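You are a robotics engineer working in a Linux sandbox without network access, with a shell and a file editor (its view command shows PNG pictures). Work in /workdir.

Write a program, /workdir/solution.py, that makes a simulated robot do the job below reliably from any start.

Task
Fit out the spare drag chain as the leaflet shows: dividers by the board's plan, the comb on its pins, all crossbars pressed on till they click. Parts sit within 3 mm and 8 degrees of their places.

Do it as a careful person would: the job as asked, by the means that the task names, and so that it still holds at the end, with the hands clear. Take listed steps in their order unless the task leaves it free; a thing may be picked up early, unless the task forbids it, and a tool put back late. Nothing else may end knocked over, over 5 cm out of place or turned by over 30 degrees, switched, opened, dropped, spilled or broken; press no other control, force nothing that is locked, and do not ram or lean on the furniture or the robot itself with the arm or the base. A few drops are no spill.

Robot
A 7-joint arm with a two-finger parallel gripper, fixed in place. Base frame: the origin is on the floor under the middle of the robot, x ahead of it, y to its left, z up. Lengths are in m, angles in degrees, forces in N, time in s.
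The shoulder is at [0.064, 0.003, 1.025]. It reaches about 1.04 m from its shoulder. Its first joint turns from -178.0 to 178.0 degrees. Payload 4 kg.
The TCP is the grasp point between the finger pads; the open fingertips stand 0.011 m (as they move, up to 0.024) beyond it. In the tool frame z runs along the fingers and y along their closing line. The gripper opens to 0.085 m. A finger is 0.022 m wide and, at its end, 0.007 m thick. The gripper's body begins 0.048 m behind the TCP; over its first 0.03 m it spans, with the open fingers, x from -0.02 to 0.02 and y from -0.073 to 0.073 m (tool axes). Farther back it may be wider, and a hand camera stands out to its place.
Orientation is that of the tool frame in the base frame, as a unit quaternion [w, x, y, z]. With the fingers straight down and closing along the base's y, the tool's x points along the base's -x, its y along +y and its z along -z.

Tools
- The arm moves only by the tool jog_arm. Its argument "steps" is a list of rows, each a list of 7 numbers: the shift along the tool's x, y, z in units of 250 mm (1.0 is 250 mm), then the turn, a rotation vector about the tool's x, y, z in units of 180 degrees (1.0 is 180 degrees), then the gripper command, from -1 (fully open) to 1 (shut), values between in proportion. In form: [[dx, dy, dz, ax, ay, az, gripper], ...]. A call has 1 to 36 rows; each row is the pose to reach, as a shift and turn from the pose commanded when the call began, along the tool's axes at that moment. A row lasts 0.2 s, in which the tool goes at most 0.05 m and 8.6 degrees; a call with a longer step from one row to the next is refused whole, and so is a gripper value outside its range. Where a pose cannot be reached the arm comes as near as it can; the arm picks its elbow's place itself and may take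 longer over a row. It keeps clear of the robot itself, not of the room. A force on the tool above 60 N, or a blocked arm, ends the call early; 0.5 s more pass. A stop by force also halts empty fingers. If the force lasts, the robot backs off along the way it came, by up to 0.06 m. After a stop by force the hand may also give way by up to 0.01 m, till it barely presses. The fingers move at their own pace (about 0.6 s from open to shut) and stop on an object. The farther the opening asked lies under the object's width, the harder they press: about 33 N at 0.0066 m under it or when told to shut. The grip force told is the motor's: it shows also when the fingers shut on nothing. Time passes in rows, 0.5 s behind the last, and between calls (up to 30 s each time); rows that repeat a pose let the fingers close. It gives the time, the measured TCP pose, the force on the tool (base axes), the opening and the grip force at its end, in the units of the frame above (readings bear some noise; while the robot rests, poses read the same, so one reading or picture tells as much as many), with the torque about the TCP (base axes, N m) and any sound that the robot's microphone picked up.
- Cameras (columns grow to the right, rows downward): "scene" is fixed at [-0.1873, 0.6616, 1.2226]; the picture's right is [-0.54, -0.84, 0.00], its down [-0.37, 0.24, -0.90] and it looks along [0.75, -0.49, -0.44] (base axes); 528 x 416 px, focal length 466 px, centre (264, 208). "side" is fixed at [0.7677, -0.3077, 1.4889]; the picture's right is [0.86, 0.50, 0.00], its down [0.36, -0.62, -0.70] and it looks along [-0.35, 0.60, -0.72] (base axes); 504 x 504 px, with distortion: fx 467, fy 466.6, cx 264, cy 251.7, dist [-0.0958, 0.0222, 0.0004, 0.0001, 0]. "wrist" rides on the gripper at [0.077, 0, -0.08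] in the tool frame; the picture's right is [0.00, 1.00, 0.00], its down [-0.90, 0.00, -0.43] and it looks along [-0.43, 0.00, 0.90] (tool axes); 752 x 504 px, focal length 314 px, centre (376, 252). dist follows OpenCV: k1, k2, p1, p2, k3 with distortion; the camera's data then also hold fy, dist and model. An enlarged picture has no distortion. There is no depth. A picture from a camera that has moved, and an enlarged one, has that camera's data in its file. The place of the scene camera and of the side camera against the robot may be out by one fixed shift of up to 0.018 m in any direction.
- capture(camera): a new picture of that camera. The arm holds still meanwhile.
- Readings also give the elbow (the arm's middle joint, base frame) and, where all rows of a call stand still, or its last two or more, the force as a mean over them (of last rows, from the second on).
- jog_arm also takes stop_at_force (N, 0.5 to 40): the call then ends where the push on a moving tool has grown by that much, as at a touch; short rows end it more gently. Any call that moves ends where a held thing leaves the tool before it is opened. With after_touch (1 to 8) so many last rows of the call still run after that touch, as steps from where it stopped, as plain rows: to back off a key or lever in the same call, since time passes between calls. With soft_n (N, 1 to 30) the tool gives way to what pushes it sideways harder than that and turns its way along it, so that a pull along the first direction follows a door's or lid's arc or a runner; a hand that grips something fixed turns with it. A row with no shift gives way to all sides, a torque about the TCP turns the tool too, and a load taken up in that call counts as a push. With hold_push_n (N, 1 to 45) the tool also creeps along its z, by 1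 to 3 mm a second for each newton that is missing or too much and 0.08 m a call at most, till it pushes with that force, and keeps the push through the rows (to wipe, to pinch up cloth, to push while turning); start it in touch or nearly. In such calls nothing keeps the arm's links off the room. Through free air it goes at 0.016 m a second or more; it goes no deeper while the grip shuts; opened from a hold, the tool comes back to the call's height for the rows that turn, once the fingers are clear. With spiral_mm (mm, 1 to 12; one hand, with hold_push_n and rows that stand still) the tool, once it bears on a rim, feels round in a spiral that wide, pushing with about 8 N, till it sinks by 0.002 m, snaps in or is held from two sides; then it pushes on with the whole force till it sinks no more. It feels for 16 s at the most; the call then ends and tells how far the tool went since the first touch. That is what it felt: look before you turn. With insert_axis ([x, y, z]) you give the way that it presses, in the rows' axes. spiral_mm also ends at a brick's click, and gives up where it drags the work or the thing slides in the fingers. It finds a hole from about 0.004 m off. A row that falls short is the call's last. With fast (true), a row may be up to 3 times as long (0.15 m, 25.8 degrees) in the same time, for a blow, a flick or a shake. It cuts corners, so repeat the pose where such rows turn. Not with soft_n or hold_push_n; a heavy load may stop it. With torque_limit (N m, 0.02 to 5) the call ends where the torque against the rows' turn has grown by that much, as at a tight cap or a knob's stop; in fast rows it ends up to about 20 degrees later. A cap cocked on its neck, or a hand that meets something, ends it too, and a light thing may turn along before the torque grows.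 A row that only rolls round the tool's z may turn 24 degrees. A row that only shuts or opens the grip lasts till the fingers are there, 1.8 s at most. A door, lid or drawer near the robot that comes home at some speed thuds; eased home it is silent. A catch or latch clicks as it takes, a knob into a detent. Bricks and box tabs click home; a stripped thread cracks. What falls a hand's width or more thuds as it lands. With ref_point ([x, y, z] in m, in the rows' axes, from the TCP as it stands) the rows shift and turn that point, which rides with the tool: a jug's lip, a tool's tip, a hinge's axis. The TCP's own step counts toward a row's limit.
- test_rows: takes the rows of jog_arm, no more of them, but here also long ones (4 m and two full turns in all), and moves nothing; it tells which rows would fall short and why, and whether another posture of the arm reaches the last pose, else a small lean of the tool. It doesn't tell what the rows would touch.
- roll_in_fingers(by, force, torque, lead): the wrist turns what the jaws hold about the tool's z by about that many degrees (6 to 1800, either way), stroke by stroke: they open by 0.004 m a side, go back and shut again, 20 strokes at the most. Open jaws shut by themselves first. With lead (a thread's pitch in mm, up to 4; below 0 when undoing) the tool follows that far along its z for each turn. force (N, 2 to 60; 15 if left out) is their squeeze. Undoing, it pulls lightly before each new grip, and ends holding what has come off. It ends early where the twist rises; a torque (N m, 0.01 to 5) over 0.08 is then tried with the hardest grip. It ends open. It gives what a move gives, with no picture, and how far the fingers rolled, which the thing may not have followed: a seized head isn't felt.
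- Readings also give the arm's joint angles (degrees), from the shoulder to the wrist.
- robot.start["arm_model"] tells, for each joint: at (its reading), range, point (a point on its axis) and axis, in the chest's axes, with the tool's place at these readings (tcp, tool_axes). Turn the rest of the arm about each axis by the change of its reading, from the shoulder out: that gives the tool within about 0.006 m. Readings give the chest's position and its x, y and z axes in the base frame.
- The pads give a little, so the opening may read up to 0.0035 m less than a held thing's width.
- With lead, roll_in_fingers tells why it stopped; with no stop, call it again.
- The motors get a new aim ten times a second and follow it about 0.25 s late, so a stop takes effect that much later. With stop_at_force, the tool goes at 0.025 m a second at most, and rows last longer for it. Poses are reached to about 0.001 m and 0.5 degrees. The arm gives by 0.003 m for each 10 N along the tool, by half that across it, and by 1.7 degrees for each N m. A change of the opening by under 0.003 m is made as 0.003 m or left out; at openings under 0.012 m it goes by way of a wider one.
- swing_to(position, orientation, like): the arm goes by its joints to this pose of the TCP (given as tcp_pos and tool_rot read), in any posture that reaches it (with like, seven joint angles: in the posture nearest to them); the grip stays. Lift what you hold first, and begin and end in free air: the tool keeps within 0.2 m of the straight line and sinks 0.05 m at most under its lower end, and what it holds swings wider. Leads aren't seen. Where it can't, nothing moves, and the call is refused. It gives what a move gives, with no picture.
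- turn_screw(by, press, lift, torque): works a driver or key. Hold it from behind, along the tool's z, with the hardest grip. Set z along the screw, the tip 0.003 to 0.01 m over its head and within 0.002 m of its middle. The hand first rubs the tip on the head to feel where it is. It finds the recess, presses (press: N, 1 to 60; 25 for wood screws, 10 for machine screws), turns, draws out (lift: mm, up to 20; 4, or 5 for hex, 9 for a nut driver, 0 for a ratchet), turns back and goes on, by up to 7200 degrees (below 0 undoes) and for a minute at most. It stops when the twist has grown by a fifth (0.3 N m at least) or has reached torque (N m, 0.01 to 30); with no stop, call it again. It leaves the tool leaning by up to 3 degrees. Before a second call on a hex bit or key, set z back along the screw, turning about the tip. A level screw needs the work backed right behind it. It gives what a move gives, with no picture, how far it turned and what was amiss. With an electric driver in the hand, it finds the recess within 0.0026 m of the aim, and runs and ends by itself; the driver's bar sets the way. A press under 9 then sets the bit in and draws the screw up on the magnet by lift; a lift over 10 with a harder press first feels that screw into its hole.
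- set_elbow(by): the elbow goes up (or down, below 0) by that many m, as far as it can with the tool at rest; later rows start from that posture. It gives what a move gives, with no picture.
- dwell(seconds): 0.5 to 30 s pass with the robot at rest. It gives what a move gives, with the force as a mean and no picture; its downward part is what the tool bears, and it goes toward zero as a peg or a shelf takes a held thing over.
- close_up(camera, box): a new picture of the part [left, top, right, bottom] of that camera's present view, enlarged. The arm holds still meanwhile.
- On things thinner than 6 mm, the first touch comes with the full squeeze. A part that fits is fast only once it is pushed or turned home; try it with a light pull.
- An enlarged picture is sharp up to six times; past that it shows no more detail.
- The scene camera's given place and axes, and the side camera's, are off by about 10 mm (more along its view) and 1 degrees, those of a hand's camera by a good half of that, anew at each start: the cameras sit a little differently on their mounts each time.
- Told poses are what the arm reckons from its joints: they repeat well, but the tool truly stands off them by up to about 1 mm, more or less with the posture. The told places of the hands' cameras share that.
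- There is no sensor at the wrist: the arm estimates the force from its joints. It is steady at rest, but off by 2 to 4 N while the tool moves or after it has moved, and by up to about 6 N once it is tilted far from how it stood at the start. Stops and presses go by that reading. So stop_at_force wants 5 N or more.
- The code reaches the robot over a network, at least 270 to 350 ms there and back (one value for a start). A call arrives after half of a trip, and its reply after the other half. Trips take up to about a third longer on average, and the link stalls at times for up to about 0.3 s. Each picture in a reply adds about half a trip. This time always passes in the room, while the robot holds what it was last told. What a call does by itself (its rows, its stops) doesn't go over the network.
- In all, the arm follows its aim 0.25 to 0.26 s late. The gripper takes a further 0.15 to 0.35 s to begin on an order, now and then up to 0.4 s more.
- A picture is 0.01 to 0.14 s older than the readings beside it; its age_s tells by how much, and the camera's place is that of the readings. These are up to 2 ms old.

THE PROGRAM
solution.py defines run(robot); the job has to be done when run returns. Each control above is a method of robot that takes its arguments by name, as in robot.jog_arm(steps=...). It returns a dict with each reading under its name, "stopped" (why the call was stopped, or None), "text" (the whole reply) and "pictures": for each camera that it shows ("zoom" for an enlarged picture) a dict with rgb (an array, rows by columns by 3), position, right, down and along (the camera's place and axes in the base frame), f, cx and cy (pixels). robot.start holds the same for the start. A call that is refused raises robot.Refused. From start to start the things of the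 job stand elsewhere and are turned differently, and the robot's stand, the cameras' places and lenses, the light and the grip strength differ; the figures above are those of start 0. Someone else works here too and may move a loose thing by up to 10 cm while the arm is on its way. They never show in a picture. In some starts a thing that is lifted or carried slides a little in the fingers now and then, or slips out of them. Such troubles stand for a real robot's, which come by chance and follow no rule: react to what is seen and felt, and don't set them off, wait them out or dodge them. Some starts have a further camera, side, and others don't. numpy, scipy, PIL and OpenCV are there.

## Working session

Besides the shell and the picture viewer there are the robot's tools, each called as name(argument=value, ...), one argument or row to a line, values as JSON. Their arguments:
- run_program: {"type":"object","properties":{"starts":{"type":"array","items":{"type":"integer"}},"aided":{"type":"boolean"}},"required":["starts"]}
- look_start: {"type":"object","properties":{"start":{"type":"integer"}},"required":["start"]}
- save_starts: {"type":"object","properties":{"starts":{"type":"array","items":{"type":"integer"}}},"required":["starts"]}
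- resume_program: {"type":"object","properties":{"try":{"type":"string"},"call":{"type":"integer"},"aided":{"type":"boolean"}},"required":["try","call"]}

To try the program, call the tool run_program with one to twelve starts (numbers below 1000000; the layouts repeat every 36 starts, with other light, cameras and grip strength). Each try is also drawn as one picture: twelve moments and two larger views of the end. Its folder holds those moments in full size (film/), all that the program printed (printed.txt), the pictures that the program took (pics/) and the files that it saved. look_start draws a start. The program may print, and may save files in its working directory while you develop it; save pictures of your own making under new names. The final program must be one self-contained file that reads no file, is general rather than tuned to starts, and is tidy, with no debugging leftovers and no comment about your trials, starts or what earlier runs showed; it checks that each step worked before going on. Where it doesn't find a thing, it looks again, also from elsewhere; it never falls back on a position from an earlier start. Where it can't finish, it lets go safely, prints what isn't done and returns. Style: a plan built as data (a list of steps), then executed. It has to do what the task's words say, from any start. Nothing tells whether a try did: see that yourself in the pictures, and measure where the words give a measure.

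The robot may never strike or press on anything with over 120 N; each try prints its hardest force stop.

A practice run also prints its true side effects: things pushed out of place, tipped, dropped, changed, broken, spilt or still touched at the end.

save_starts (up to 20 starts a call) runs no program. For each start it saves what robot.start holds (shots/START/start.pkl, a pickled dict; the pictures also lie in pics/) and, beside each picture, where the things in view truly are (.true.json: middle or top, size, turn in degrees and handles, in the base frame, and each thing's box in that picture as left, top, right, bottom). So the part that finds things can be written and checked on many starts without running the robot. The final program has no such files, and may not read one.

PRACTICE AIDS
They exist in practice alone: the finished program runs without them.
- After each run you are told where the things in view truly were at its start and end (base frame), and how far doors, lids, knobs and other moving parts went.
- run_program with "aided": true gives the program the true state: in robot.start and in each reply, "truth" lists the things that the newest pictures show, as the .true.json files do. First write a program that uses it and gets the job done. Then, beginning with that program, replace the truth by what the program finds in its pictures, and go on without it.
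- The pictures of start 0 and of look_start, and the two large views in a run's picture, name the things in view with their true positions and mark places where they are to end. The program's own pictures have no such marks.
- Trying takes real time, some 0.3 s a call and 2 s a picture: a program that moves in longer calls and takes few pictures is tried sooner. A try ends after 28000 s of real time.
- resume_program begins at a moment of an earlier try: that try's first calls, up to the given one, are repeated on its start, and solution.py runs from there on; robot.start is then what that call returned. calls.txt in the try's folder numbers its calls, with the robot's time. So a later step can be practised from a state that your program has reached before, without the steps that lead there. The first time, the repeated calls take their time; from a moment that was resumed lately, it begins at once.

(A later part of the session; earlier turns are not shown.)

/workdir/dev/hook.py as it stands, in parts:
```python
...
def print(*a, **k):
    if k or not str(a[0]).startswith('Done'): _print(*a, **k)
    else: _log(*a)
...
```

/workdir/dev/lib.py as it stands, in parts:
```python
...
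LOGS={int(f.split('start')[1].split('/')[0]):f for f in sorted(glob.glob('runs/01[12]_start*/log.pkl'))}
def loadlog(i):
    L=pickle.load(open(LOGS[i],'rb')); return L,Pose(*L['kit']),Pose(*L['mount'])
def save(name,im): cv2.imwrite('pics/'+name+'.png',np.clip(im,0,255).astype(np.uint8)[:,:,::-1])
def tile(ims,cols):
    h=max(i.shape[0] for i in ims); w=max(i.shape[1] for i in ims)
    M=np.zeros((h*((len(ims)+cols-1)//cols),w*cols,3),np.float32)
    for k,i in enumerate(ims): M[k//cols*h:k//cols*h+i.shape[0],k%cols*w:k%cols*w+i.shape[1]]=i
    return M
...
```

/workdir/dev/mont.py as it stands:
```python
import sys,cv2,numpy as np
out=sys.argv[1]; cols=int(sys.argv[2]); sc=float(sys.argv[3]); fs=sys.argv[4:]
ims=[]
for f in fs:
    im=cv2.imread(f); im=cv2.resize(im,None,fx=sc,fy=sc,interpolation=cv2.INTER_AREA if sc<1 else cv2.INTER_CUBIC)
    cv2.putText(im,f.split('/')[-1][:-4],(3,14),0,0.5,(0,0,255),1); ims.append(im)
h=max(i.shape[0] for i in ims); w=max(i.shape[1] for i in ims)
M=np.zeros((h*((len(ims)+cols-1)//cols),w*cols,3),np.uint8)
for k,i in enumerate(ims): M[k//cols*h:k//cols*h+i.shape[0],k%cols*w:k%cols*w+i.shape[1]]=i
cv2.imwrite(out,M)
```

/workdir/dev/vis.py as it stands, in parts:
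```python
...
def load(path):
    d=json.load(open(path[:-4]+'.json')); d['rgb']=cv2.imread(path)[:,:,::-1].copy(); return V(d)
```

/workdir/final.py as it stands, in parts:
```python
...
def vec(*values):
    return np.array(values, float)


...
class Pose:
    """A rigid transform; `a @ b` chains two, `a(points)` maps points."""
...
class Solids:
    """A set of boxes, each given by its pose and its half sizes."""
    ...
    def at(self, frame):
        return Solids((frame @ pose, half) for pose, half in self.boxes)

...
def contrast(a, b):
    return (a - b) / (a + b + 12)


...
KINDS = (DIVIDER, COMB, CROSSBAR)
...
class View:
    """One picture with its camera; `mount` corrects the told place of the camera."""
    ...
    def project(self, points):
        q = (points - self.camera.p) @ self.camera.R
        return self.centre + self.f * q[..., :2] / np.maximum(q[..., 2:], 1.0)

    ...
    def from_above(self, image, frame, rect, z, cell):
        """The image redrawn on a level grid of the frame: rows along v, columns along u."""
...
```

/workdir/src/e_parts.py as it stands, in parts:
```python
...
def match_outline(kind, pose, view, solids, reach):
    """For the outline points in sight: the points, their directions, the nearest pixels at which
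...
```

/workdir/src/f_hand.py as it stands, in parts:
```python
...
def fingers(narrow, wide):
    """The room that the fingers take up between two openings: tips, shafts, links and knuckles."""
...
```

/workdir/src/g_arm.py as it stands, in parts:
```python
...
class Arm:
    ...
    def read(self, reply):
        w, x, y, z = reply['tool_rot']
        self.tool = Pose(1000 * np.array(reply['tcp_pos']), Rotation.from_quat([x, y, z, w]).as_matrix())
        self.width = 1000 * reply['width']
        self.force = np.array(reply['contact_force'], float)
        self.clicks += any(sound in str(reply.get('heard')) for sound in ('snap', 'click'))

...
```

run_program(
  starts=[0],
  aided=true,
)

```text
start 0: the program ran to its end; ended at 710 s after 370 calls; force stops 0; side effects: none; picture: runs/013_start0/film.png
truly, at the start (base frame, m): yellow divider middle [0.407, 0.555, 0.764], turned -45.0 degrees; yellow divider middle [0.371, 0.59, 0.764], turned -45.0 degrees; yellow divider middle [0.346, 0.495, 0.764], turned -45.0 degrees; yellow divider middle [0.311, 0.53, 0.764], turned -45.0 degrees; yellow divider middle [0.286, 0.435, 0.764], turned -45.0 degrees; yellow divider middle [0.251, 0.47, 0.764], turned -45.0 degrees; strain relief comb middle [0.32, 0.261, 0.753], turned -169.0 degrees; blue crossbar middle [0.689, 0.244, 0.754], turned -45.0 degrees; blue crossbar middle [0.718, 0.216, 0.754], turned -45.0 degrees; blue crossbar middle [0.773, 0.108, 0.745], turned -77.0 degrees; blue crossbar middle [0.584, 0.198, 0.754], turned -135.0 degrees; blue crossbar middle [0.663, 0.14, 0.754], turned -2.0 degrees; blue crossbar middle [0.646, 0.016, 0.751], turned -115.0 degrees; chain kit board middle [0.495, 0.339, 0.748],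 turned -45.0 degrees
truly, at the end (base frame, m): yellow divider middle [0.454, 0.452, 0.778], turned -45.0 degrees; yellow divider middle [0.592, 0.283, 0.778], turned -45.0 degrees; yellow divider middle [0.438, 0.437, 0.778], turned -45.0 degrees; yellow divider middle [0.531, 0.344, 0.778], turned -45.0 degrees; yellow divider middle [0.516, 0.391, 0.778], turned -44.0 degrees; yellow divider middle [0.608, 0.299, 0.778], turned -45.0 degrees; strain relief comb middle [0.418, 0.473, 0.778], turned 136.0 degrees; blue crossbar middle [0.446, 0.445, 0.802], turned -45.0 degrees; blue crossbar middle [0.465, 0.252, 0.754], turned -135.0 degrees; blue crossbar middle [0.773, 0.108, 0.745], turned -77.0 degrees; blue crossbar middle [0.337, 0.376, 0.757], turned 45.0 degrees; blue crossbar middle [0.663, 0.14, 0.754], turned -2.0 degrees; blue crossbar middle [0.646, 0.016, 0.751], turned -115.0 degrees; spare drag chain middle [0.523, 0.368, 0.775], turned -45.0 degrees; chain kit board middle [0.495, 0.339, 0.748], turned -45.0 degrees
Trying again: the crossbar has shifted too far in the fingers.
Trying again: the crossbar does not sit right.
Stopped, because the crossbar does not sit right. Not done: crossbar laid on link 1; crossbar of link 1 pressed till it clicks; crossbar laid on link 2; crossbar of link 2 pressed till it clicks; crossbar laid on link 3; crossbar of link 3 pressed till it clicks; crossbar laid on link 4; crossbar of link 4 pressed till it clicks; crossbar laid on link 5; crossbar of link 5 pressed till it clicks; crossbar laid on link 6; crossbar of link 6 pressed till it clicks
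```

```bash
cd /workdir; cut -c1-200 runs/013_start0/log.txt | awk 'NR<=32 || NR>58'
```

```text
[11 34s] labels [494.8 338.7 748.9] -45.03 [-4.6  1.2 -8.6] [ 0.15 -0.13 -0.74] [0.93 0.99 0.99 0.99]
[19 50s] labels [494.7 338.8 749.1] -44.99 [-4.3  1.3 -8.6] [ 0.16 -0.2  -0.8 ] [0.93 0.99 0.99 0.99 0.97 0.97 0.81 0.57]
[19 50s]   survey comb [ -69.8 -178.3    7.1] yaw 145.4 pitch 1.1 roll 2.0  |true-est [ 1.2 -0.2 -3.2] yaw -124 tilt 0
[19 50s]   survey crossbar [361.2  33.9  -4. ] yaw 55.6 pitch -10.9 roll 91.4  |true-est [-1.2 -0.4 -0.1] yaw -32 tilt 0
[19 50s]   survey crossbar [260.6 -23.6   8.2] yaw 133.6 pitch 0.5 roll 96.6  |true-est [-1.1  2.  -3.3] yaw 43 tilt 0
[19 50s]   survey crossbar [165.2 -36.7   3.9] yaw 0.2 pitch -6.0 roll 75.9  |true-est [-2.5  0.3  1. ] yaw -90 tilt 0
[19 50s]   survey crossbar [ 336.9 -125.1   -2.9] yaw 20.2 pitch -7.7 roll 79.4  |true-est [-1.8  3.8  4.9] yaw -70 tilt 8
[19 50s]   survey crossbar [245.   70.6   5.7] yaw 90.1 pitch -2.9 roll 110.9  |true-est [-0.3  0.4 -0.8] yaw -0 tilt 0
[19 50s]   survey crossbar [204.9  71.2   6.3] yaw 89.6 pitch 1.4 roll 8.7  |true-est [-0.5 -0.9 -1.4] yaw -0 tilt 0
[19 50s] cells YY...YY...YY
[23 68s] inspect True divider [-214.8    5.5   15. ] yaw 0.8 pitch 0.2 roll 1.6 [np.float64(0.81), np.float64(0.81), np.float64(0.25), np.float64(0.25)]  |true-est [-0.9 -0.1 -0.1] yaw -0 tilt 0
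[23 68s]     grasp w 4.0/16.0 pad 308 lean 2/0 head 76/86 strain 0.0/0.0 intr 0/0 to [-109.1   29.    29.2] yaw -0.0 pitch 0.0 roll 0.0 cpu 0.2
[25 74s]     pick divider [-0.4  0.4 -0. ] [-0.1 -0.   0. ] merit 0.91  |true-est [-0.5 -0.5 -0.1] yaw -0 tilt 0
[32 86s]     picked w 4.1000000000000005 J [60. 48. -0. 79.  1. 52. 75.]
[34 89s]     measure_hold divider [ 0.  -0.3 -0.5] [ 0.2 -0.4 -0.1] merit 0.93  |true-est [-0.6  0.5  1.7] yaw -0 tilt 1
[38 96s]     push: over aim [0.4 0.3 2.5] F [-0.8  0.4  2.2]
[45 108s]     is_seated divider [-0.2 -0.2  0.5] [-0.6  0.2  0.7] merit 0.82  |true-est [-0.2  0.6 -0.8] yaw -0 tilt 0
[45 108s] Done: divider in link 1, near slot
[49 116s] inspect True divider [-214.8   90.4   15.4] yaw 0.9 pitch -0.1 roll 0.1 [np.float64(0.82), np.float64(0.82), np.float64(0.25), np.float64(0.24)]  |true-est [-0.2  0.5 -0.5] yaw -0 tilt 0
[49 116s]     grasp w 4.0/16.0 pad 308 lean 0/0 head 78/86 strain 0.0/0.0 intr 0/0 to [-109.1   51.    29.2] yaw -0.0 pitch 0.0 roll 0.0 cpu 0.2
[51 120s]     pick divider [-0.7 -0.1 -0. ] [ 0.1 -0.  -0.3] merit 0.94  |true-est [ 0.6  0.6 -0.5] yaw -0 tilt 0
[58 132s]     picked w 4.1000000000000005 J [58. 59.  1. 53. -1. 67. 78.]
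[60 135s]     measure_hold divider [ 0.2  0.2 -0.3] [ 0.2 -1.7  0.2] merit 0.73  |true-est [-0.1  0.3  0.9] yaw -0 tilt 0
[62 139s]     push: over aim [0.2 0.7 3.1] F [-1.6 -1.3  5. ]
[69 150s]     is_seated divider [0.5 0.3 0.4] [0.4 0.2 0.6] merit 0.83  |true-est [-0.2 -0.  -0.7] yaw -0 tilt 0
[69 150s] Done: divider in link 1, far slot
[73 158s] inspect True divider [-215.1  -79.4   15.3] yaw 0.8 pitch 0.0 roll 0.7 [np.float64(0.8), np.float64(0.8), np.float64(0.25), np.float64(0.24)]  |true-est [-0.6 -0.1 -0.4] yaw -0 tilt 0
[73 158s]     grasp w 4.0/16.0 pad 308 lean 1/0 head 73/94 strain 0.0/0.0 intr 0/0 to [-21.8  51.   29.2] yaw -0.0 pitch 0.0 roll 0.0 cpu 0.2
[75 163s]     pick divider [-0.3  0.  -0. ] [ 0.  -0.  -0.1] merit 0.94  |true-est [-0.2 -0.1 -0.4] yaw -0 tilt 0
[82 175s]     picked w 4.1000000000000005 J [62. 40. -1. 97.  0. 43. 73.]
[84 178s]     measure_hold divider [ 0.2 -0.2 -0.1] [-0.1 -2.  -0. ] merit 0.91  |true-est [-0.7  0.2  0.6] yaw -0 tilt 0
[88 186s]     push: over aim [0.1 0.3 3.3] F [0.6 0.4 5.8]
[173 344s] inspect True comb [ -68.  -179.1    3.3] yaw 145.6 pitch -0.7 roll -1.2 [np.float64(0.67), np.float64(0.67), np.float64(0.37), np.float64(0.37), np.float64(0.47)]  |true-est [-0.6  0.6  0.6
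[173 344s]     grasp w 16.0/28.0 pad 423 lean 6/5 head 55/-8 strain 0.1/0.0 intr 0/0 to [-149.   40.   29.] yaw 90.0 pitch 0.0 roll 0.0 cpu 0.1
[175 349s]     pick comb [-0.5 -0.2 -0.1] [ 0.7 -0.1  0.2] merit 0.97  |true-est [-1.2  0.7  0.8] yaw -124 tilt 0
[182 360s]     picked w 15.9 J [ 56.  33.  10. 119.   0.  31.  52.]
[184 364s]     measure_hold comb [-0.1 -0.4 -1.8] [ 0.7 -0.5 -0.7] merit 0.92  |true-est [-0.1  1.4  0. ] yaw 180 tilt 1
[188 372s]     push: over aim [-0.2 -0.6  3.1] F [ 0.4 -2.8  6.7]
[195 384s]     is_seated comb [ 0.2 -0.3 -0.3] [-0.9  1.   0.4] merit 0.63  |true-est [-0.4  0.5  0.2] yaw -179 tilt 0
[195 384s] Done: comb on its pins
[199 393s] inspect True crossbar [162.9 -37.3   8. ] yaw 0.1 pitch 0.0 roll 86.8 [np.float64(0.74), np.float64(0.68), np.float64(0.74)]  |true-est [-0.2  0.9 -3.1] yaw -90 tilt 0
[199 393s]     grasp none 0.0
[199 393s]     grasp w 76.0/85.0 pad 94 lean 27/35 head 25/81 strain 0.9/0.0 intr 0/0 to [-130.   -85.     8.4] yaw 90.0 pitch 0.0 roll 25.0 cpu 2.2
[201 402s]     pick crossbar [-1.4  1.4  1.1] [ 0.4  0.  -0.1] merit 0.47  |true-est [ 1.2  1.9 -4.6] yaw -90 tilt 0
[208 414s]     picked w 76.0 J [  6.  42.  -9. 109. -52.  10.  83.]
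[210 420s]     measure_hold crossbar [ 0.1 -6.   0.3] [15.2  0.3 -0.1] merit 0.93  |true-est [-4.4  0.2 -0.2] yaw 1 tilt 61
[210 420s] TROUBLE the crossbar has shifted too far in the fingers
[213 427s]   ! jog_arm stopped in row 7: the force on the tool changed by as much as was asked; the commanded pose now lies on the row's line, as far along as the tool got  None F [1.  0.1 0.1] w 0.07
[213 427s]     push: over aim [ 0.  -0.1  3.2] F [0.6 0.8 0.1]
[220 439s] inspect True crossbar [205.8  70.1   5.6] yaw 90.1 pitch -0.0 roll -8.2 [np.float64(0.74), np.float64(0.74), np.float64(0.68)]  |true-est [-1.4  0.2 -0.7] yaw -0 tilt 0
[220 439s]     grasp w 16.0/28.0 pad 154 lean 8/0 head 24/-4 strain 0.0/0.0 intr 0/0 to [-109.1   40.    52.3] yaw 90.0 pitch 0.0 roll 0.0 cpu 0.2
[222 444s]     pick crossbar [-0.7  0.1 -0.3] [ 0.1 -0.3 -0.1] merit 0.86  |true-est [-1.4  0.9 -0.4] yaw -0 tilt 0
[229 456s]     picked w 16.5 J [ 37.  63.  33.  53. -24.  66.  33.]
[231 459s]     measure_hold crossbar [ 0.5 -0.7 -1.7] [ 0.3  0.2 -0.1] merit 0.87  |true-est [-1.   1.6  1.6] yaw -0 tilt 4
[235 466s]     push: over aim [ 0.5 -0.2  2.6] F [-0.7 -3.3  4.5]
[242 476s]     is_seated crossbar [ 0.2 -0.6  1. ] [ 6.9 -0.1  0.1] merit 0.80  |true-est [-1.1  0.5 -0.4] yaw -0 tilt 0
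[242 476s] TROUBLE the crossbar does not sit right
[246 485s] inspect True crossbar [245.8  69.7   4.8] yaw 90.0 pitch -0.1 roll -7.5 [np.float64(0.7), np.float64(0.77), np.float64(0.67)]  |true-est [-1.1  1.3  0.2] yaw -0 tilt 0
[246 485s]     grasp none 2.5
[246 485s]     grasp w 16.0/28.0 pad 132 lean 7/0 head 27/-77 strain 0.0/0.0 intr 0/0 to [ 40.  -85.    5.5] yaw -0.0 pitch 0.0 roll 0.0 cpu 2.4
[248 494s]     pick crossbar [-1.2  0.2 -0.1] [ 0.  -0.6  0.1] merit 0.91  |true-est [-0.9  2.5  0.3] yaw -0 tilt 0
[253 503s]     picked w 16.5 J [ 31.  65.  29.  47. -20.  69.  33.]
[255 508s]     measure_hold crossbar [-0.4 -1.2 -5.4] [ 0.1 -7.4  0.2] merit 0.78  |true-est [2.6 1.6 5.6] yaw -90 tilt 6
[257 512s]     push: over aim [-0.3  0.7  2.8] F [-0.8  1.7  3.9]
[264 522s] inspect True crossbar [ 42.1 -84.4   8.5] yaw 1.1 pitch 0.6 roll 88.0 [np.float64(0.47), np.float64(0.47), np.float64(0.79)]  |true-est [-0.4  0.6 -3.6] yaw -89 tilt 0
[264 522s]     grasp none 0.0
[264 522s]     grasp w 76.0/85.0 pad 157 lean 2/0 head 14/13 strain 0.0/0.0 intr 0/0 to [ 40. -85.   8.] yaw -0.0 pitch 0.0 roll 90.0 cpu 1.5
[266 531s]     pick crossbar [ 0.8 -2.2 -0.4] [ 0.4  0.2 -0.2] merit 0.68  |true-est [-1.2  0.3 -1.4] yaw -89 tilt 0
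[273 543s]     picked w 76.0 J [35. 42.  5. 97. -3. 43. 17.]
[275 544s]     measure_hold crossbar [ 0.6 -5.7  2.2] [-1.   0.1  0. ] merit 0.88  |true-est [-0.2  3.2  3.2] yaw -91 tilt 3
[279 550s]     push: over aim [-0.  -0.3  0.5] F [-2.4 -0.4 -0.5]
[286 563s] inspect True crossbar [ 39.8 -83.    8.7] yaw 0.1 pitch 0.2 roll 89.8 [np.float64(0.78), np.float64(0.58), np.float64(0.78)]  |true-est [-0.2  1.3 -3.8] yaw -90 tilt 0
[286 563s]     grasp none 0.0
[286 563s]     grasp w 76.0/85.0 pad 157 lean 0/0 head 13/13 strain 0.0/0.0 intr 0/0 to [ 40. -85.   8.] yaw -0.0 pitch 0.0 roll 90.0 cpu 1.1
[288 569s]     pick crossbar [ 0.3 -2.3 -0.5] [0.4 0.2 0.1] merit 0.61  |true-est [-0.5  0.8 -1.5] yaw -90 tilt 0
[295 581s]     picked w 76.0 J [32. 41. -1. 99.  2. 39. 11.]
[297 582s]     measure_hold crossbar [ 0.1 -5.   0.5] [-2.2  0.3 -0.1] merit 0.84  |true-est [0.4 2.  1.6] yaw -90 tilt 0
[301 588s]     push: over aim [0.  0.3 0.4] F [-0.5 -1.2  1.4]
[308 601s] inspect True crossbar [ 40.7 -83.9   8.4] yaw -0.0 pitch 0.2 roll 89.6 [np.float64(0.79), np.float64(0.58), np.float64(0.79)]  |true-est [-0.4  0.1 -3.4] yaw -90 tilt 0
[308 601s]     grasp none 0.0
[308 601s]     grasp w 76.0/85.0 pad 157 lean 0/0 head 13/13 strain 0.0/0.0 intr 0/0 to [ 40. -85.   8.] yaw -0.0 pitch 0.0 roll 90.0 cpu 1.1
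[310 608s]     pick crossbar [ 0.3 -1.6 -0.4] [0.4 0.1 0.1] merit 0.61  |true-est [-0.8 -0.3 -1.8] yaw -90 tilt 0
[316 618s]     picked w 76.0 J [27. 42. -8. 99.  8. 40.  6.]
[318 619s]     measure_hold crossbar [ 0.6 -5.8  2.5] [-0.6 -0.1  0.2] merit 0.88  |true-est [-0.2  3.   3.3] yaw -90 tilt 1
[322 625s]     push: over aim [-0.5 -0.1  0.3] F [-1.1 -0.1 -0.4]
[329 638s] inspect True crossbar [ 39.1 -81.9   8.7] yaw 0.6 pitch 0.3 roll 90.0 [np.float64(0.77), np.float64(0.6), np.float64(0.77)]  |true-est [-0.2  1.  -3.7] yaw -90 tilt 0
[329 638s]     grasp none 0.0
[329 638s]     grasp w 76.0/85.0 pad 157 lean 0/0 head 13/13 strain 0.0/0.0 intr 0/0 to [ 40. -85.   8.] yaw -0.0 pitch 0.0 roll 90.0 cpu 1.2
[331 644s]     pick crossbar [ 0.2 -2.1 -0.4] [0.4 0.1 0.1] merit 0.63  |true-est [-0.4  0.6 -1.6] yaw -90 tilt 0
[338 656s]     picked w 76.0 J [ 22.  43. -15.  99.  16.  41.  -0.]
[340 658s]     measure_hold crossbar [ 0.7 -3.8  0.5] [-4.1  0.1  0.2] merit 0.85  |true-est [-1.4  1.1 -0.4] yaw -90 tilt 1
[344 664s]     push: over aim [-0.1  0.3  1.5] F [-1.7  1.6  2. ]
[351 676s] inspect True crossbar [ 39.6 -84.1   8.3] yaw -0.3 pitch 0.2 roll 88.9 [np.float64(0.79), np.float64(0.59), np.float64(0.79)]  |true-est [ 0.   1.1 -3.4] yaw -91 tilt 0
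[351 676s]     grasp none 0.0
[351 676s]     grasp w 76.0/85.0 pad 157 lean 1/0 head 13/13 strain 0.0/0.0 intr 0/0 to [ 40. -85.   8.] yaw -0.0 pitch 0.0 roll 90.0 cpu 1.5
[353 684s]     pick crossbar [ 0.2 -1.7 -0.5] [0.4 0.1 0.1] merit 0.63  |true-est [-0.2  0.6 -1.7] yaw -91 tilt 0
[360 695s]     picked w 76.0 J [ 18.  44. -22.  98.  23.  43.  -7.]
[362 696s]     measure_hold crossbar [ 0.3 -6.2  2.5] [-0.5 -0.   0.2] merit 0.87  |true-est [-0.7  2.7  2.6] yaw -90 tilt 1
[366 703s]     push: over aim [ 0.5 -0.3 -0.5] F [-0.5 -0.4  0.7]
[369 707s] TROUBLE the crossbar does not sit right
[370 709s] end cpu 39
```

```bash
cd /workdir; cat >> dev/lib.py <<'E'
KIND={k.name:k for k in KINDS}
class Run:
    def __init__(s,name):
        s.dir=glob.glob(f'runs/{name}*')[0]; s.V,s.C=pickle.load(open(s.dir+'/dev.pkl','rb')); s.V={v['n']:v for v in s.V}
    def view(s,n):
        d=s.V[n]; f=f'{s.dir}/pics/{n:03d}_zoom'; p=json.load(open(f+'.json')); p['rgb']=cv2.imread(f+'.png')[:,:,::-1].copy()
        w=max(d['width'],0); v=View(p,Pose(*d['mount']),fingers(w,w).at(Pose(*d['tool']))); v.n=n; return v
    def kit(s,n): return Pose(*s.V[n]['kit'])
    def call(s,c): return KIND[c['kind']],Pose(*c['guess']),[s.view(n) for n in c['views']],Solids((Pose(*p),h) for p,h in c['solids'])
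E
ls runs/013_start0/pics | wc -l; ls -la runs/013_start0/ | head -20; python3 dev/mont.py pics/m.png 2 1 runs/013_start0/pics/{197,199,210,240}_zoom.png
```

```text
176
total 1984
drwxr-xr-x  4 agent agent    4096 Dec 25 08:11 .
drwxr-xr-x 21 agent agent    4096 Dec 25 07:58 ..
-rw-r--r--  1 agent agent    7337 Jan  1  1970 calls.txt
-rw-r--r--  1 agent agent  526435 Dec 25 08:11 dev.pkl
drwxr-xr-x  2 agent agent    4096 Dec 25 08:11 film
-rw-r--r--  1 agent agent 1394472 Jan  1  1970 film.png
-rw-r--r--  1 agent agent   13510 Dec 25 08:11 log.txt
drwxr-xr-x  2 agent agent    4096 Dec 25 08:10 pics
-rw-r--r--  1 agent agent     577 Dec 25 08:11 printed.txt
-rw-r--r--  1 agent agent   59506 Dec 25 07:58 solution.py[ WARN:0@0.014] global loadsave.cpp:275 findDecoder imread_('runs/013_start0/pics/197_zoom.png'): can't open/read file: check file path/integrity
Traceback (most recent call last):
  File "/workdir/dev/mont.py", line 5, in <module>
    im=cv2.imread(f); im=cv2.resize(im,None,fx=sc,fy=sc,interpolation=cv2.INTER_AREA if sc<1 else cv2.INTER_CUBIC)
                         ~~~~~~~~~~^^^^^^^^^^^^^^^^^^^^^^^^^^^^^^^^^^^^^^^^^^^^^^^^^^^^^^^^^^^^^^^^^^^^^^^^^^^^^^^
cv2.error: OpenCV(4.12.0) /io/opencv/modules/imgproc/src/resize.cpp:4208: error: (-215:Assertion failed) !ssize.empty() in function 'resize'
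```

View /workdir/pics/m.png

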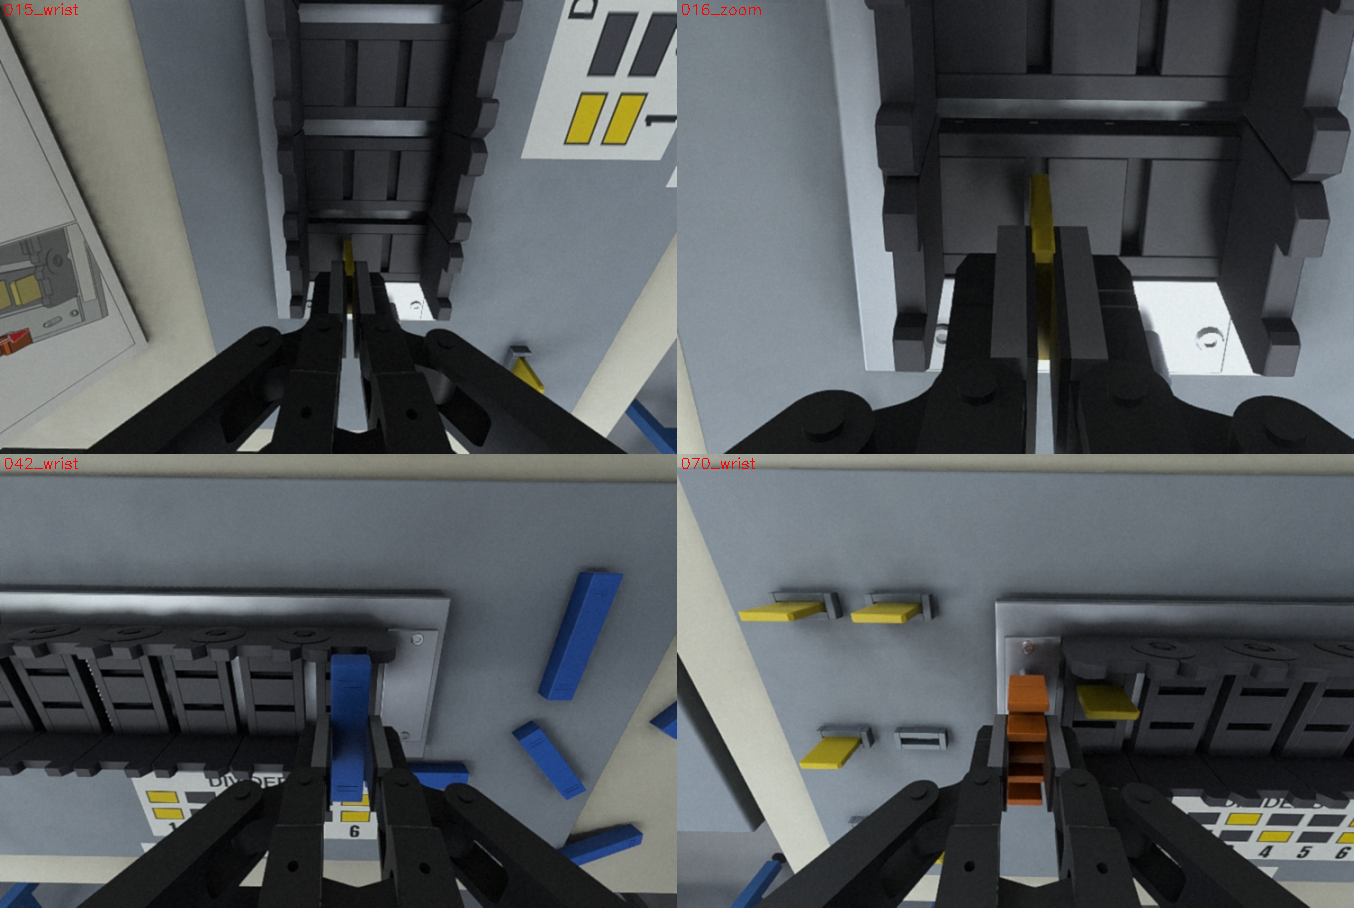

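```bash
cd /workdir; ls runs/013_start0/pics | grep png | tr '\n' ' '; head -12 runs/013_start0/calls.txt; python3 -c "
import pickle;V,C=pickle.load(open('runs/013_start0/dev.pkl','rb'));print([v['n'] for v in V])"; ls -l --time-style=full-iso runs/013_start0/pics | awk 'NR%12==2{print $7,$9}'; for d in runs/012*; do ls -ld --time-style=full-iso $d/log.pkl | awk '{print $7,$9}'; done
```

```text
000_scene.png 000_side.png 000_wrist.png 004_zoom.png 007_zoom.png 010_zoom.png 013_zoom.png 016_zoom.png 019_zoom.png 021_zoom.png 024_zoom.png 026_zoom.png 029_zoom.png 032_zoom.png 035_zoom.png 046_zoom.png 057_zoom.png 060_zoom.png 062_zoom.png 065_zoom.png 067_zoom.png 078_zoom.png 086_zoom.png 089_zoom.png 091_zoom.png 094_zoom.png 097_zoom.png 107_zoom.png 118_zoom.png 120_zoom.png 122_zoom.png 125_zoom.png 127_zoom.png 137_zoom.png 147_zoom.png 150_zoom.png 152_zoom.png 154_zoom.png 156_zoom.png 167_zoom.png 176_zoom.png 179_zoom.png 181_zoom.png 183_zoom.png 186_zoom.png 193_zoom.png 201_zoom.png 203_zoom.png 206_zoom.png 208_zoom.png 210_zoom.png 220_zoom.png 230_zoom.png 232_zoom.png 234_zoom.png 236_zoom.png 239_zoom.png 248_zoom.png 257_zoom.png 259_zoom.png 261_zoom.png 271_zoom.png 281_zoom.png 283_zoom.png 285_zoom.png 287_zoom.png 289_zoom.png 297_zoom.png 304_zoom.png 307_zoom.png 309_zoom.png 318_zoom.png 328_zoom.png 330_zoom.png 332_zoom.png 342_zoom.png 351_zoom.png 353_zoom.png 355_zoom.png 364_zoom.png 373_zoom.png 375_zoom.png 377_zoom.png 387_zoom.png 396_zoom.png 398_zoom.png 401_zoom.png 410_zoom.png 1 5.0 s jog_arm
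2 12.9 s swing_to
3 13.3 s close_up
4 18.7 s jog_arm
5 19.0 s close_up
6 24.1 s jog_arm
7 24.5 s close_up
8 29.2 s jog_arm
9 29.5 s close_up
10 34.2 s jog_arm
11 34.5 s close_up
12 40.6 s jog_arm
[3, 5, 7, 9, 11, 13, 15, 17, 19, 21, 23, 25, 34, 43, 45, 47, 49, 51, 60, 67, 69, 71, 73, 75, 84, 93, 95, 97, 99, 101, 110, 119, 121, 123, 125, 127, 136, 145, 147, 149, 151, 153, 160, 167, 169, 171, 173, 175, 184, 193, 195, 197, 199, 201, 210, 218, 220, 222, 231, 240, 242, 244, 246, 248, 255, 262, 264, 266, 275, 284, 286, 288, 297, 306, 308, 310, 318, 327, 329, 331, 340, 349, 351, 353, 362]
00:00:00.000000000 000_scene.json
00:00:00.000000000 013_zoom.json
00:00:00.000000000 029_zoom.json
00:00:00.000000000 062_zoom.json
00:00:00.000000000 091_zoom.json
00:00:00.000000000 122_zoom.json
00:00:00.000000000 152_zoom.json
00:00:00.000000000 181_zoom.json
00:00:00.000000000 206_zoom.json
00:00:00.000000000 234_zoom.json
00:00:00.000000000 261_zoom.json
00:00:00.000000000 289_zoom.json
00:00:00.000000000 328_zoom.json
00:00:00.000000000 355_zoom.json
00:00:00.000000000 396_zoom.json
07:37:47.052722711 runs/012_start11/log.pkl
07:37:46.359674179 runs/012_start14/log.pkl
07:38:14.712721469 runs/012_start20/log.pkl
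07:38:12.028721590 runs/012_start23/log.pkl
07:37:46.372722742 runs/012_start27/log.pkl
07:38:14.500721479 runs/012_start35/log.pkl
07:38:14.456721481 runs/012_start7/log.pkl
07:37:41.104722978 runs/012_start8/log.pkl
```

```bash
cd /workdir; python3 - <<'E'
s=open('dev/lib.py').read()
s=s.replace("s.V={v['n']:v for v in s.V}","s.F=dict(zip([v['n'] for v in s.V],sorted(glob.glob(s.dir+'/pics/*_zoom.json'),key=lambda f:int(f.split('/')[-1].split('_')[0])))); s.V={v['n']:v for v in s.V}")
s=s.replace("f=f'{s.dir}/pics/{n:03d}_zoom'","f=s.F[n][:-5]")
open('dev/lib.py','w').write(s)
E
cat > dev/show.py <<'E'
exec(open('dev/lib.py').read())
R=Run(sys.argv[1]); cols=int(sys.argv[2]); sc=float(sys.argv[3]); ims=[]
for n in map(int,sys.argv[4:]):
    v=R.view(n); im=v.rgb.copy()
    cs=[c for c in R.C if n in c['views']]
    if cs and not os.environ.get('RAW'):
        c=max(cs,key=lambda c:c['merit']); kind,g,vs,S=R.call(c); pose=Pose(*c['pose'])
        pts,nn,e,f=match_outline(kind,pose,v,S,1.0)
        for p,ok in zip(v.project(pose(pts)),f): cv2.circle(im,(int(round(p[0])),int(round(p[1]))),1 if sc>0.7 else 2,(0,255,0) if ok else (255,0,0),-1)
    if os.environ.get('CROP'): im=im[:,126:626]
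    im=cv2.resize(im,None,fx=sc,fy=sc,interpolation=cv2.INTER_AREA).clip(0,255).astype(np.uint8); cv2.putText(im,str(n),(3,14),0,0.5,(255,0,0),1); ims.append(im)
save('m',tile(ims,cols))
E
CROP=1 python3 dev/show.py 013 3 1 197 199 210 218 220 240
```

```text
(no output)
```

View /workdir/pics/m.png

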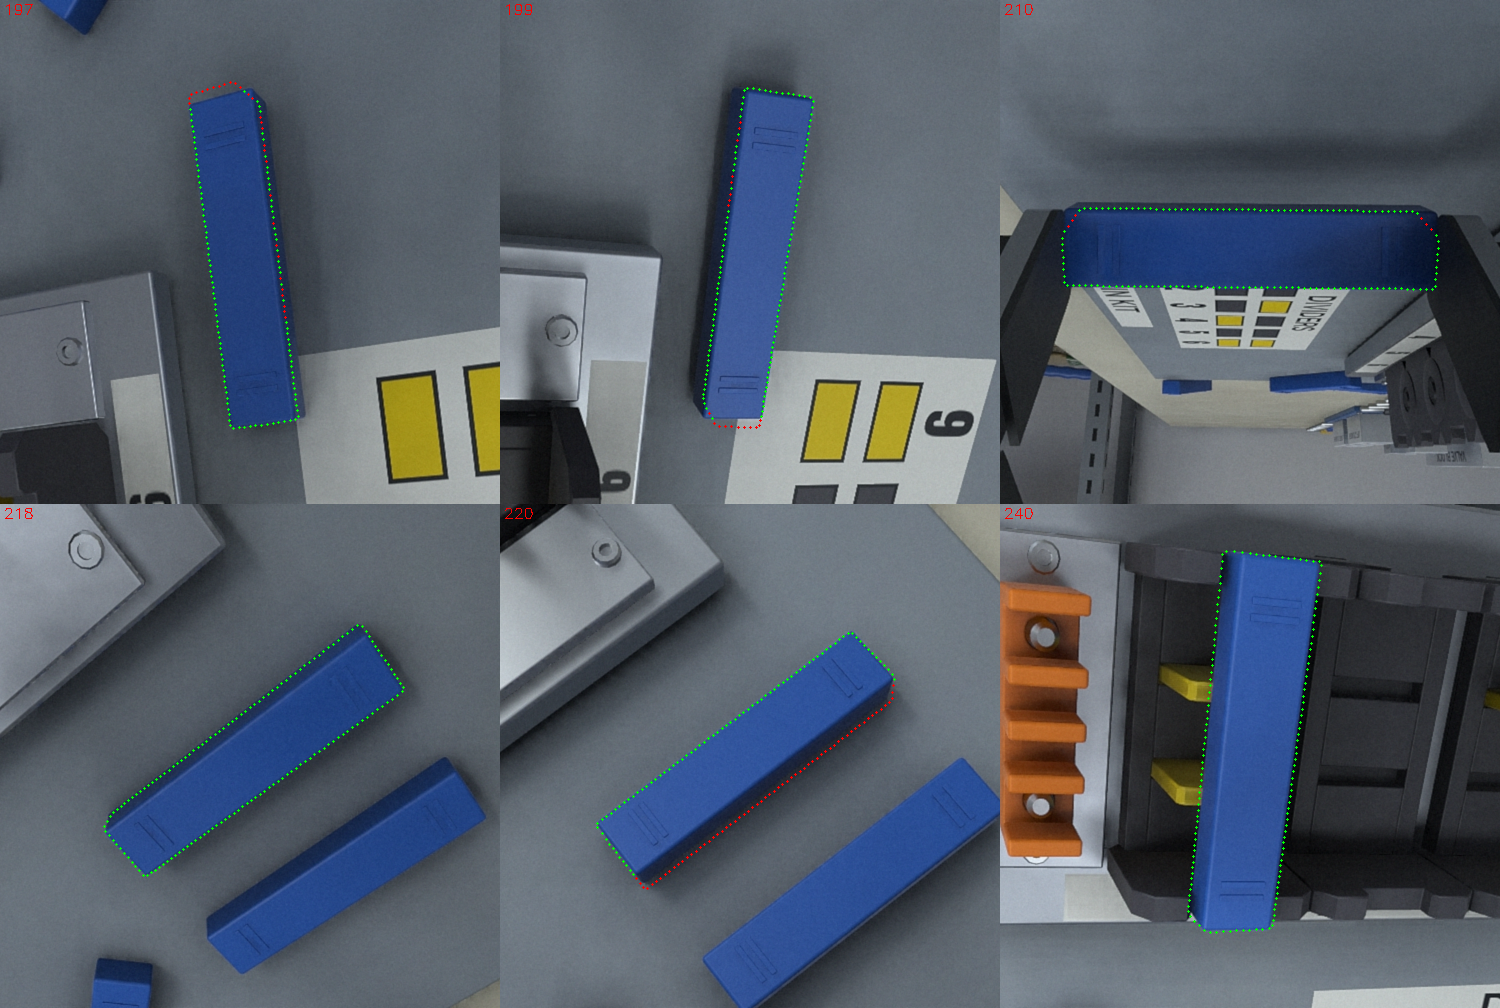

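```bash
cd /workdir; cat > dev/t6.py <<'E'
exec(open('dev/lib.py').read())
R=Run('013')
for n,row,c0,c1 in ((197,250,126+268,126+300),(199,250,126+205,126+237),(199,250,126+280,126+300)):
    v=R.view(n); p=v.rgb[row-2:row+3,c0:c1].mean(0)
    print(n,round(v.f),'scale',round(190/v.f,2)); print(p.T.round().astype(int)); print((100*contrast(p[:,2],p[:,0])).round().astype(int))
ims=[cv2.resize(R.view(n).rgb[y:y+100,x:x+100]*1.6,None,fx=4,fy=4,interpolation=cv2.INTER_CUBIC) for n,x,y in ((197,305,70),(199,340,70),(199,305,340))]
ims+=[cv2.resize(R.view(n).rgb[y:y+250,x:x+250]*1.2,None,fx=1.6,fy=1.6,interpolation=cv2.INTER_CUBIC) for n,x,y in ((21,250,130),(23,250,130),(34,250,80))]
save('m',tile(ims,3))
E
python3 dev/t6.py
```

```text
197 816 scale 0.23
[[ 35  38  40  35  28  25  24  30  29  29  29  29  29  31  30  31  37  47  49  50  52  54  57  58  58  57  57  58  56  55  55  55]
 [ 63  66  67  60  53  47  42  45  44  43  42  42  44  44  43  41  46  55  57  56  57  60  62  64  62  64  63  64  64  61  61  61]
 [120 122 123 115 105  93  82  79  76  75  73  71  72  73  70  68  67  68  64  62  64  68  70  72  71  71  71  72  71  69  69  68]]
[51 49 47 50 53 52 48 40 39 39 39 38 38 36 35 33 26 17 12 10 10 10 10 10 10 10 11 10 11 11 10 10]
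199 816 scale 0.23
[[ 31  28  29  27  26  25  27  25  25  25  26  25  26  27  27  24  26  26  20  20  27  34  42  56  61  59  60  62  62  60  59  60]
 [ 35  32  32  29  29  29  32  32  30  33  33  34  34  35  35  33  36  36  33  38  50  60  70  84  88  87  88  89  89  88  87  88]
 [ 39  37  37  35  34  36  44  48  49  51  52  53  54  55  55  53  58  62  64  78 101 117 131 145 149 148 150 151 151 150 150 151]]
[10 11 10 11 12 15 20 26 29 29 29 31 31 30 30 33 33 36 46 53 53 51 48 42 40 41 40 40 40 41 41 41]
199 816 scale 0.23
[[ 60  58  58  59  59  57  58  50  45  59  76  81  80  79  80  83  83  83  83  82]
 [ 89  87  87  88  88  86  88  80  72  78  88  90  89  89  89  91  90  91  91  90]
 [150 149 149 150 150 149 151 144 130 122 112 102  96  96  98 100 100  99  99  99]]
[40 41 41 41 41 42 42 46 45 33 18 11  9  9  9  9  8  8  8  9]
```

View /workdir/pics/m.png

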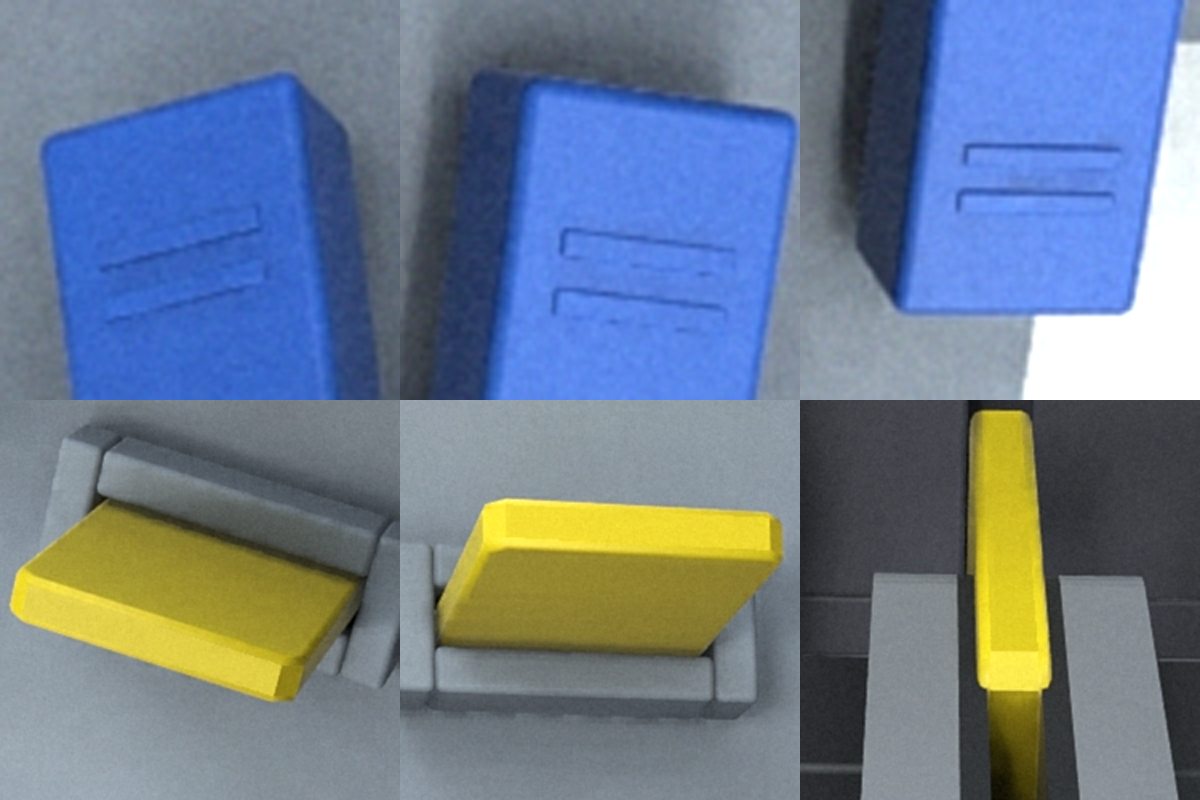

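```bash
cd /workdir; cat > dev/t6.py <<'E'
exec(open('dev/lib.py').read())
def stats(v,kit,rect,z,g=1):
    im,seen=v.from_above(cv2.GaussianBlur(v.rgb,(0,0),0.7)*g,kit,rect,z,3.0); p=im[seen]
    return p
for i in sorted(LOGS):
    L,kit,mount=loadlog(i)
    if 'survey' not in L: continue
    v=View(L['survey'],mount)
    b=np.median(stats(v,kit,(-200,-70,-140,-25),0),0); w=np.median(stats(v,kit,(-55,135,-60,-44),1),0)
    out=[]
    g=b.mean()/b*vec(0.92,1,1.1)
    for rect,z in (((-305,-175,-145,145),0),((160,305,-145,145),0),((-300,400,-195,-155),-9),((-130,130,10,70),20),((-55,135,-60,-44),1)):
        p=stats(v,kit,rect,z,g); r,gg,bb=p.T
        out.append(' '.join(str((100*np.percentile(c,[10,50,75])).round().astype(int)) for c in ([contrast(bb,r)] if z==0 or z==20 else [contrast(r,bb),contrast(r,gg)])))
    print(i,b.round(),round(contrast(b[2],b[0]),2),w.round(),' | '.join(out))
E
python3 dev/t6.py
```

```text
0 [121. 131. 140.] 0.07 [174. 180. 180.] [6 8 9] | [ 9 10 10] | [0 1 1] [-1 -1 -1] | [6 7 8] | [-4 -3 -3] [-2 -2 -2]
4 [184. 180. 184.] 0.0 [254. 253. 246.] [-1  8  9] | [10 10 11] | [-5  0  1] [-5 -1 -1] | [6 7 8] | [-9 -8 -7] [-5 -5 -5]
7 [130. 143. 157.] 0.09 [188. 199. 205.] [6 9 9] | [ 9  9 10] | [-1  1  1] [-2 -1 -1] | [7 8 8] | [-6 -4 -4] [-3 -3 -3]
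8 [159. 167. 178.] 0.06 [219. 223. 223.] [7 9 9] | [ 9 10 10] | [-3  0  1] [-2 -1 -1] | [7 7 8] | [-5 -4 -4] [-3 -3 -2]
11 [164. 153. 147.] -0.05 [237. 215. 194.] [-5  8  8] | [8 9 9] | [0 1 1] [-2 -1 -1] | [5 6 6] | [-5 -4 -4] [-3 -3 -2]
14 [191. 196. 194.] 0.01 [239. 237. 223.] [6 8 8] | [11 11 12] | [-2  0  0] [-3 -1 -1] | [6 7 8] | [-6 -5 -5] [-3 -3 -2]
20 [143. 147. 155.] 0.04 [191. 188. 189.] [5 7 8] | [10 10 11] | [0 0 1] [-1 -1 -1] | [7 8 8] | [-5 -5 -4] [-2 -2 -2]
23 [124. 129. 137.] 0.05 [176. 176. 177.] [5 8 8] | [ 9 10 10] | [1 1 1] [-1 -1 -1] | [7 7 7] | [-4 -4 -3] [-2 -2 -2]
27 [142. 146. 151.] 0.03 [200. 199. 194.] [6 8 8] | [ 9 10 10] | [1 1 1] [-1 -1 -1] | [6 7 7] | [-5 -4 -4] [-3 -2 -2]
35 [128. 135. 147.] 0.07 [199. 201. 205.] [5 8 8] | [ 9  9 10] | [1 1 1] [-1 -1 -1] | [6 7 7] | [-3 -3 -3] [-2 -2 -2]
```

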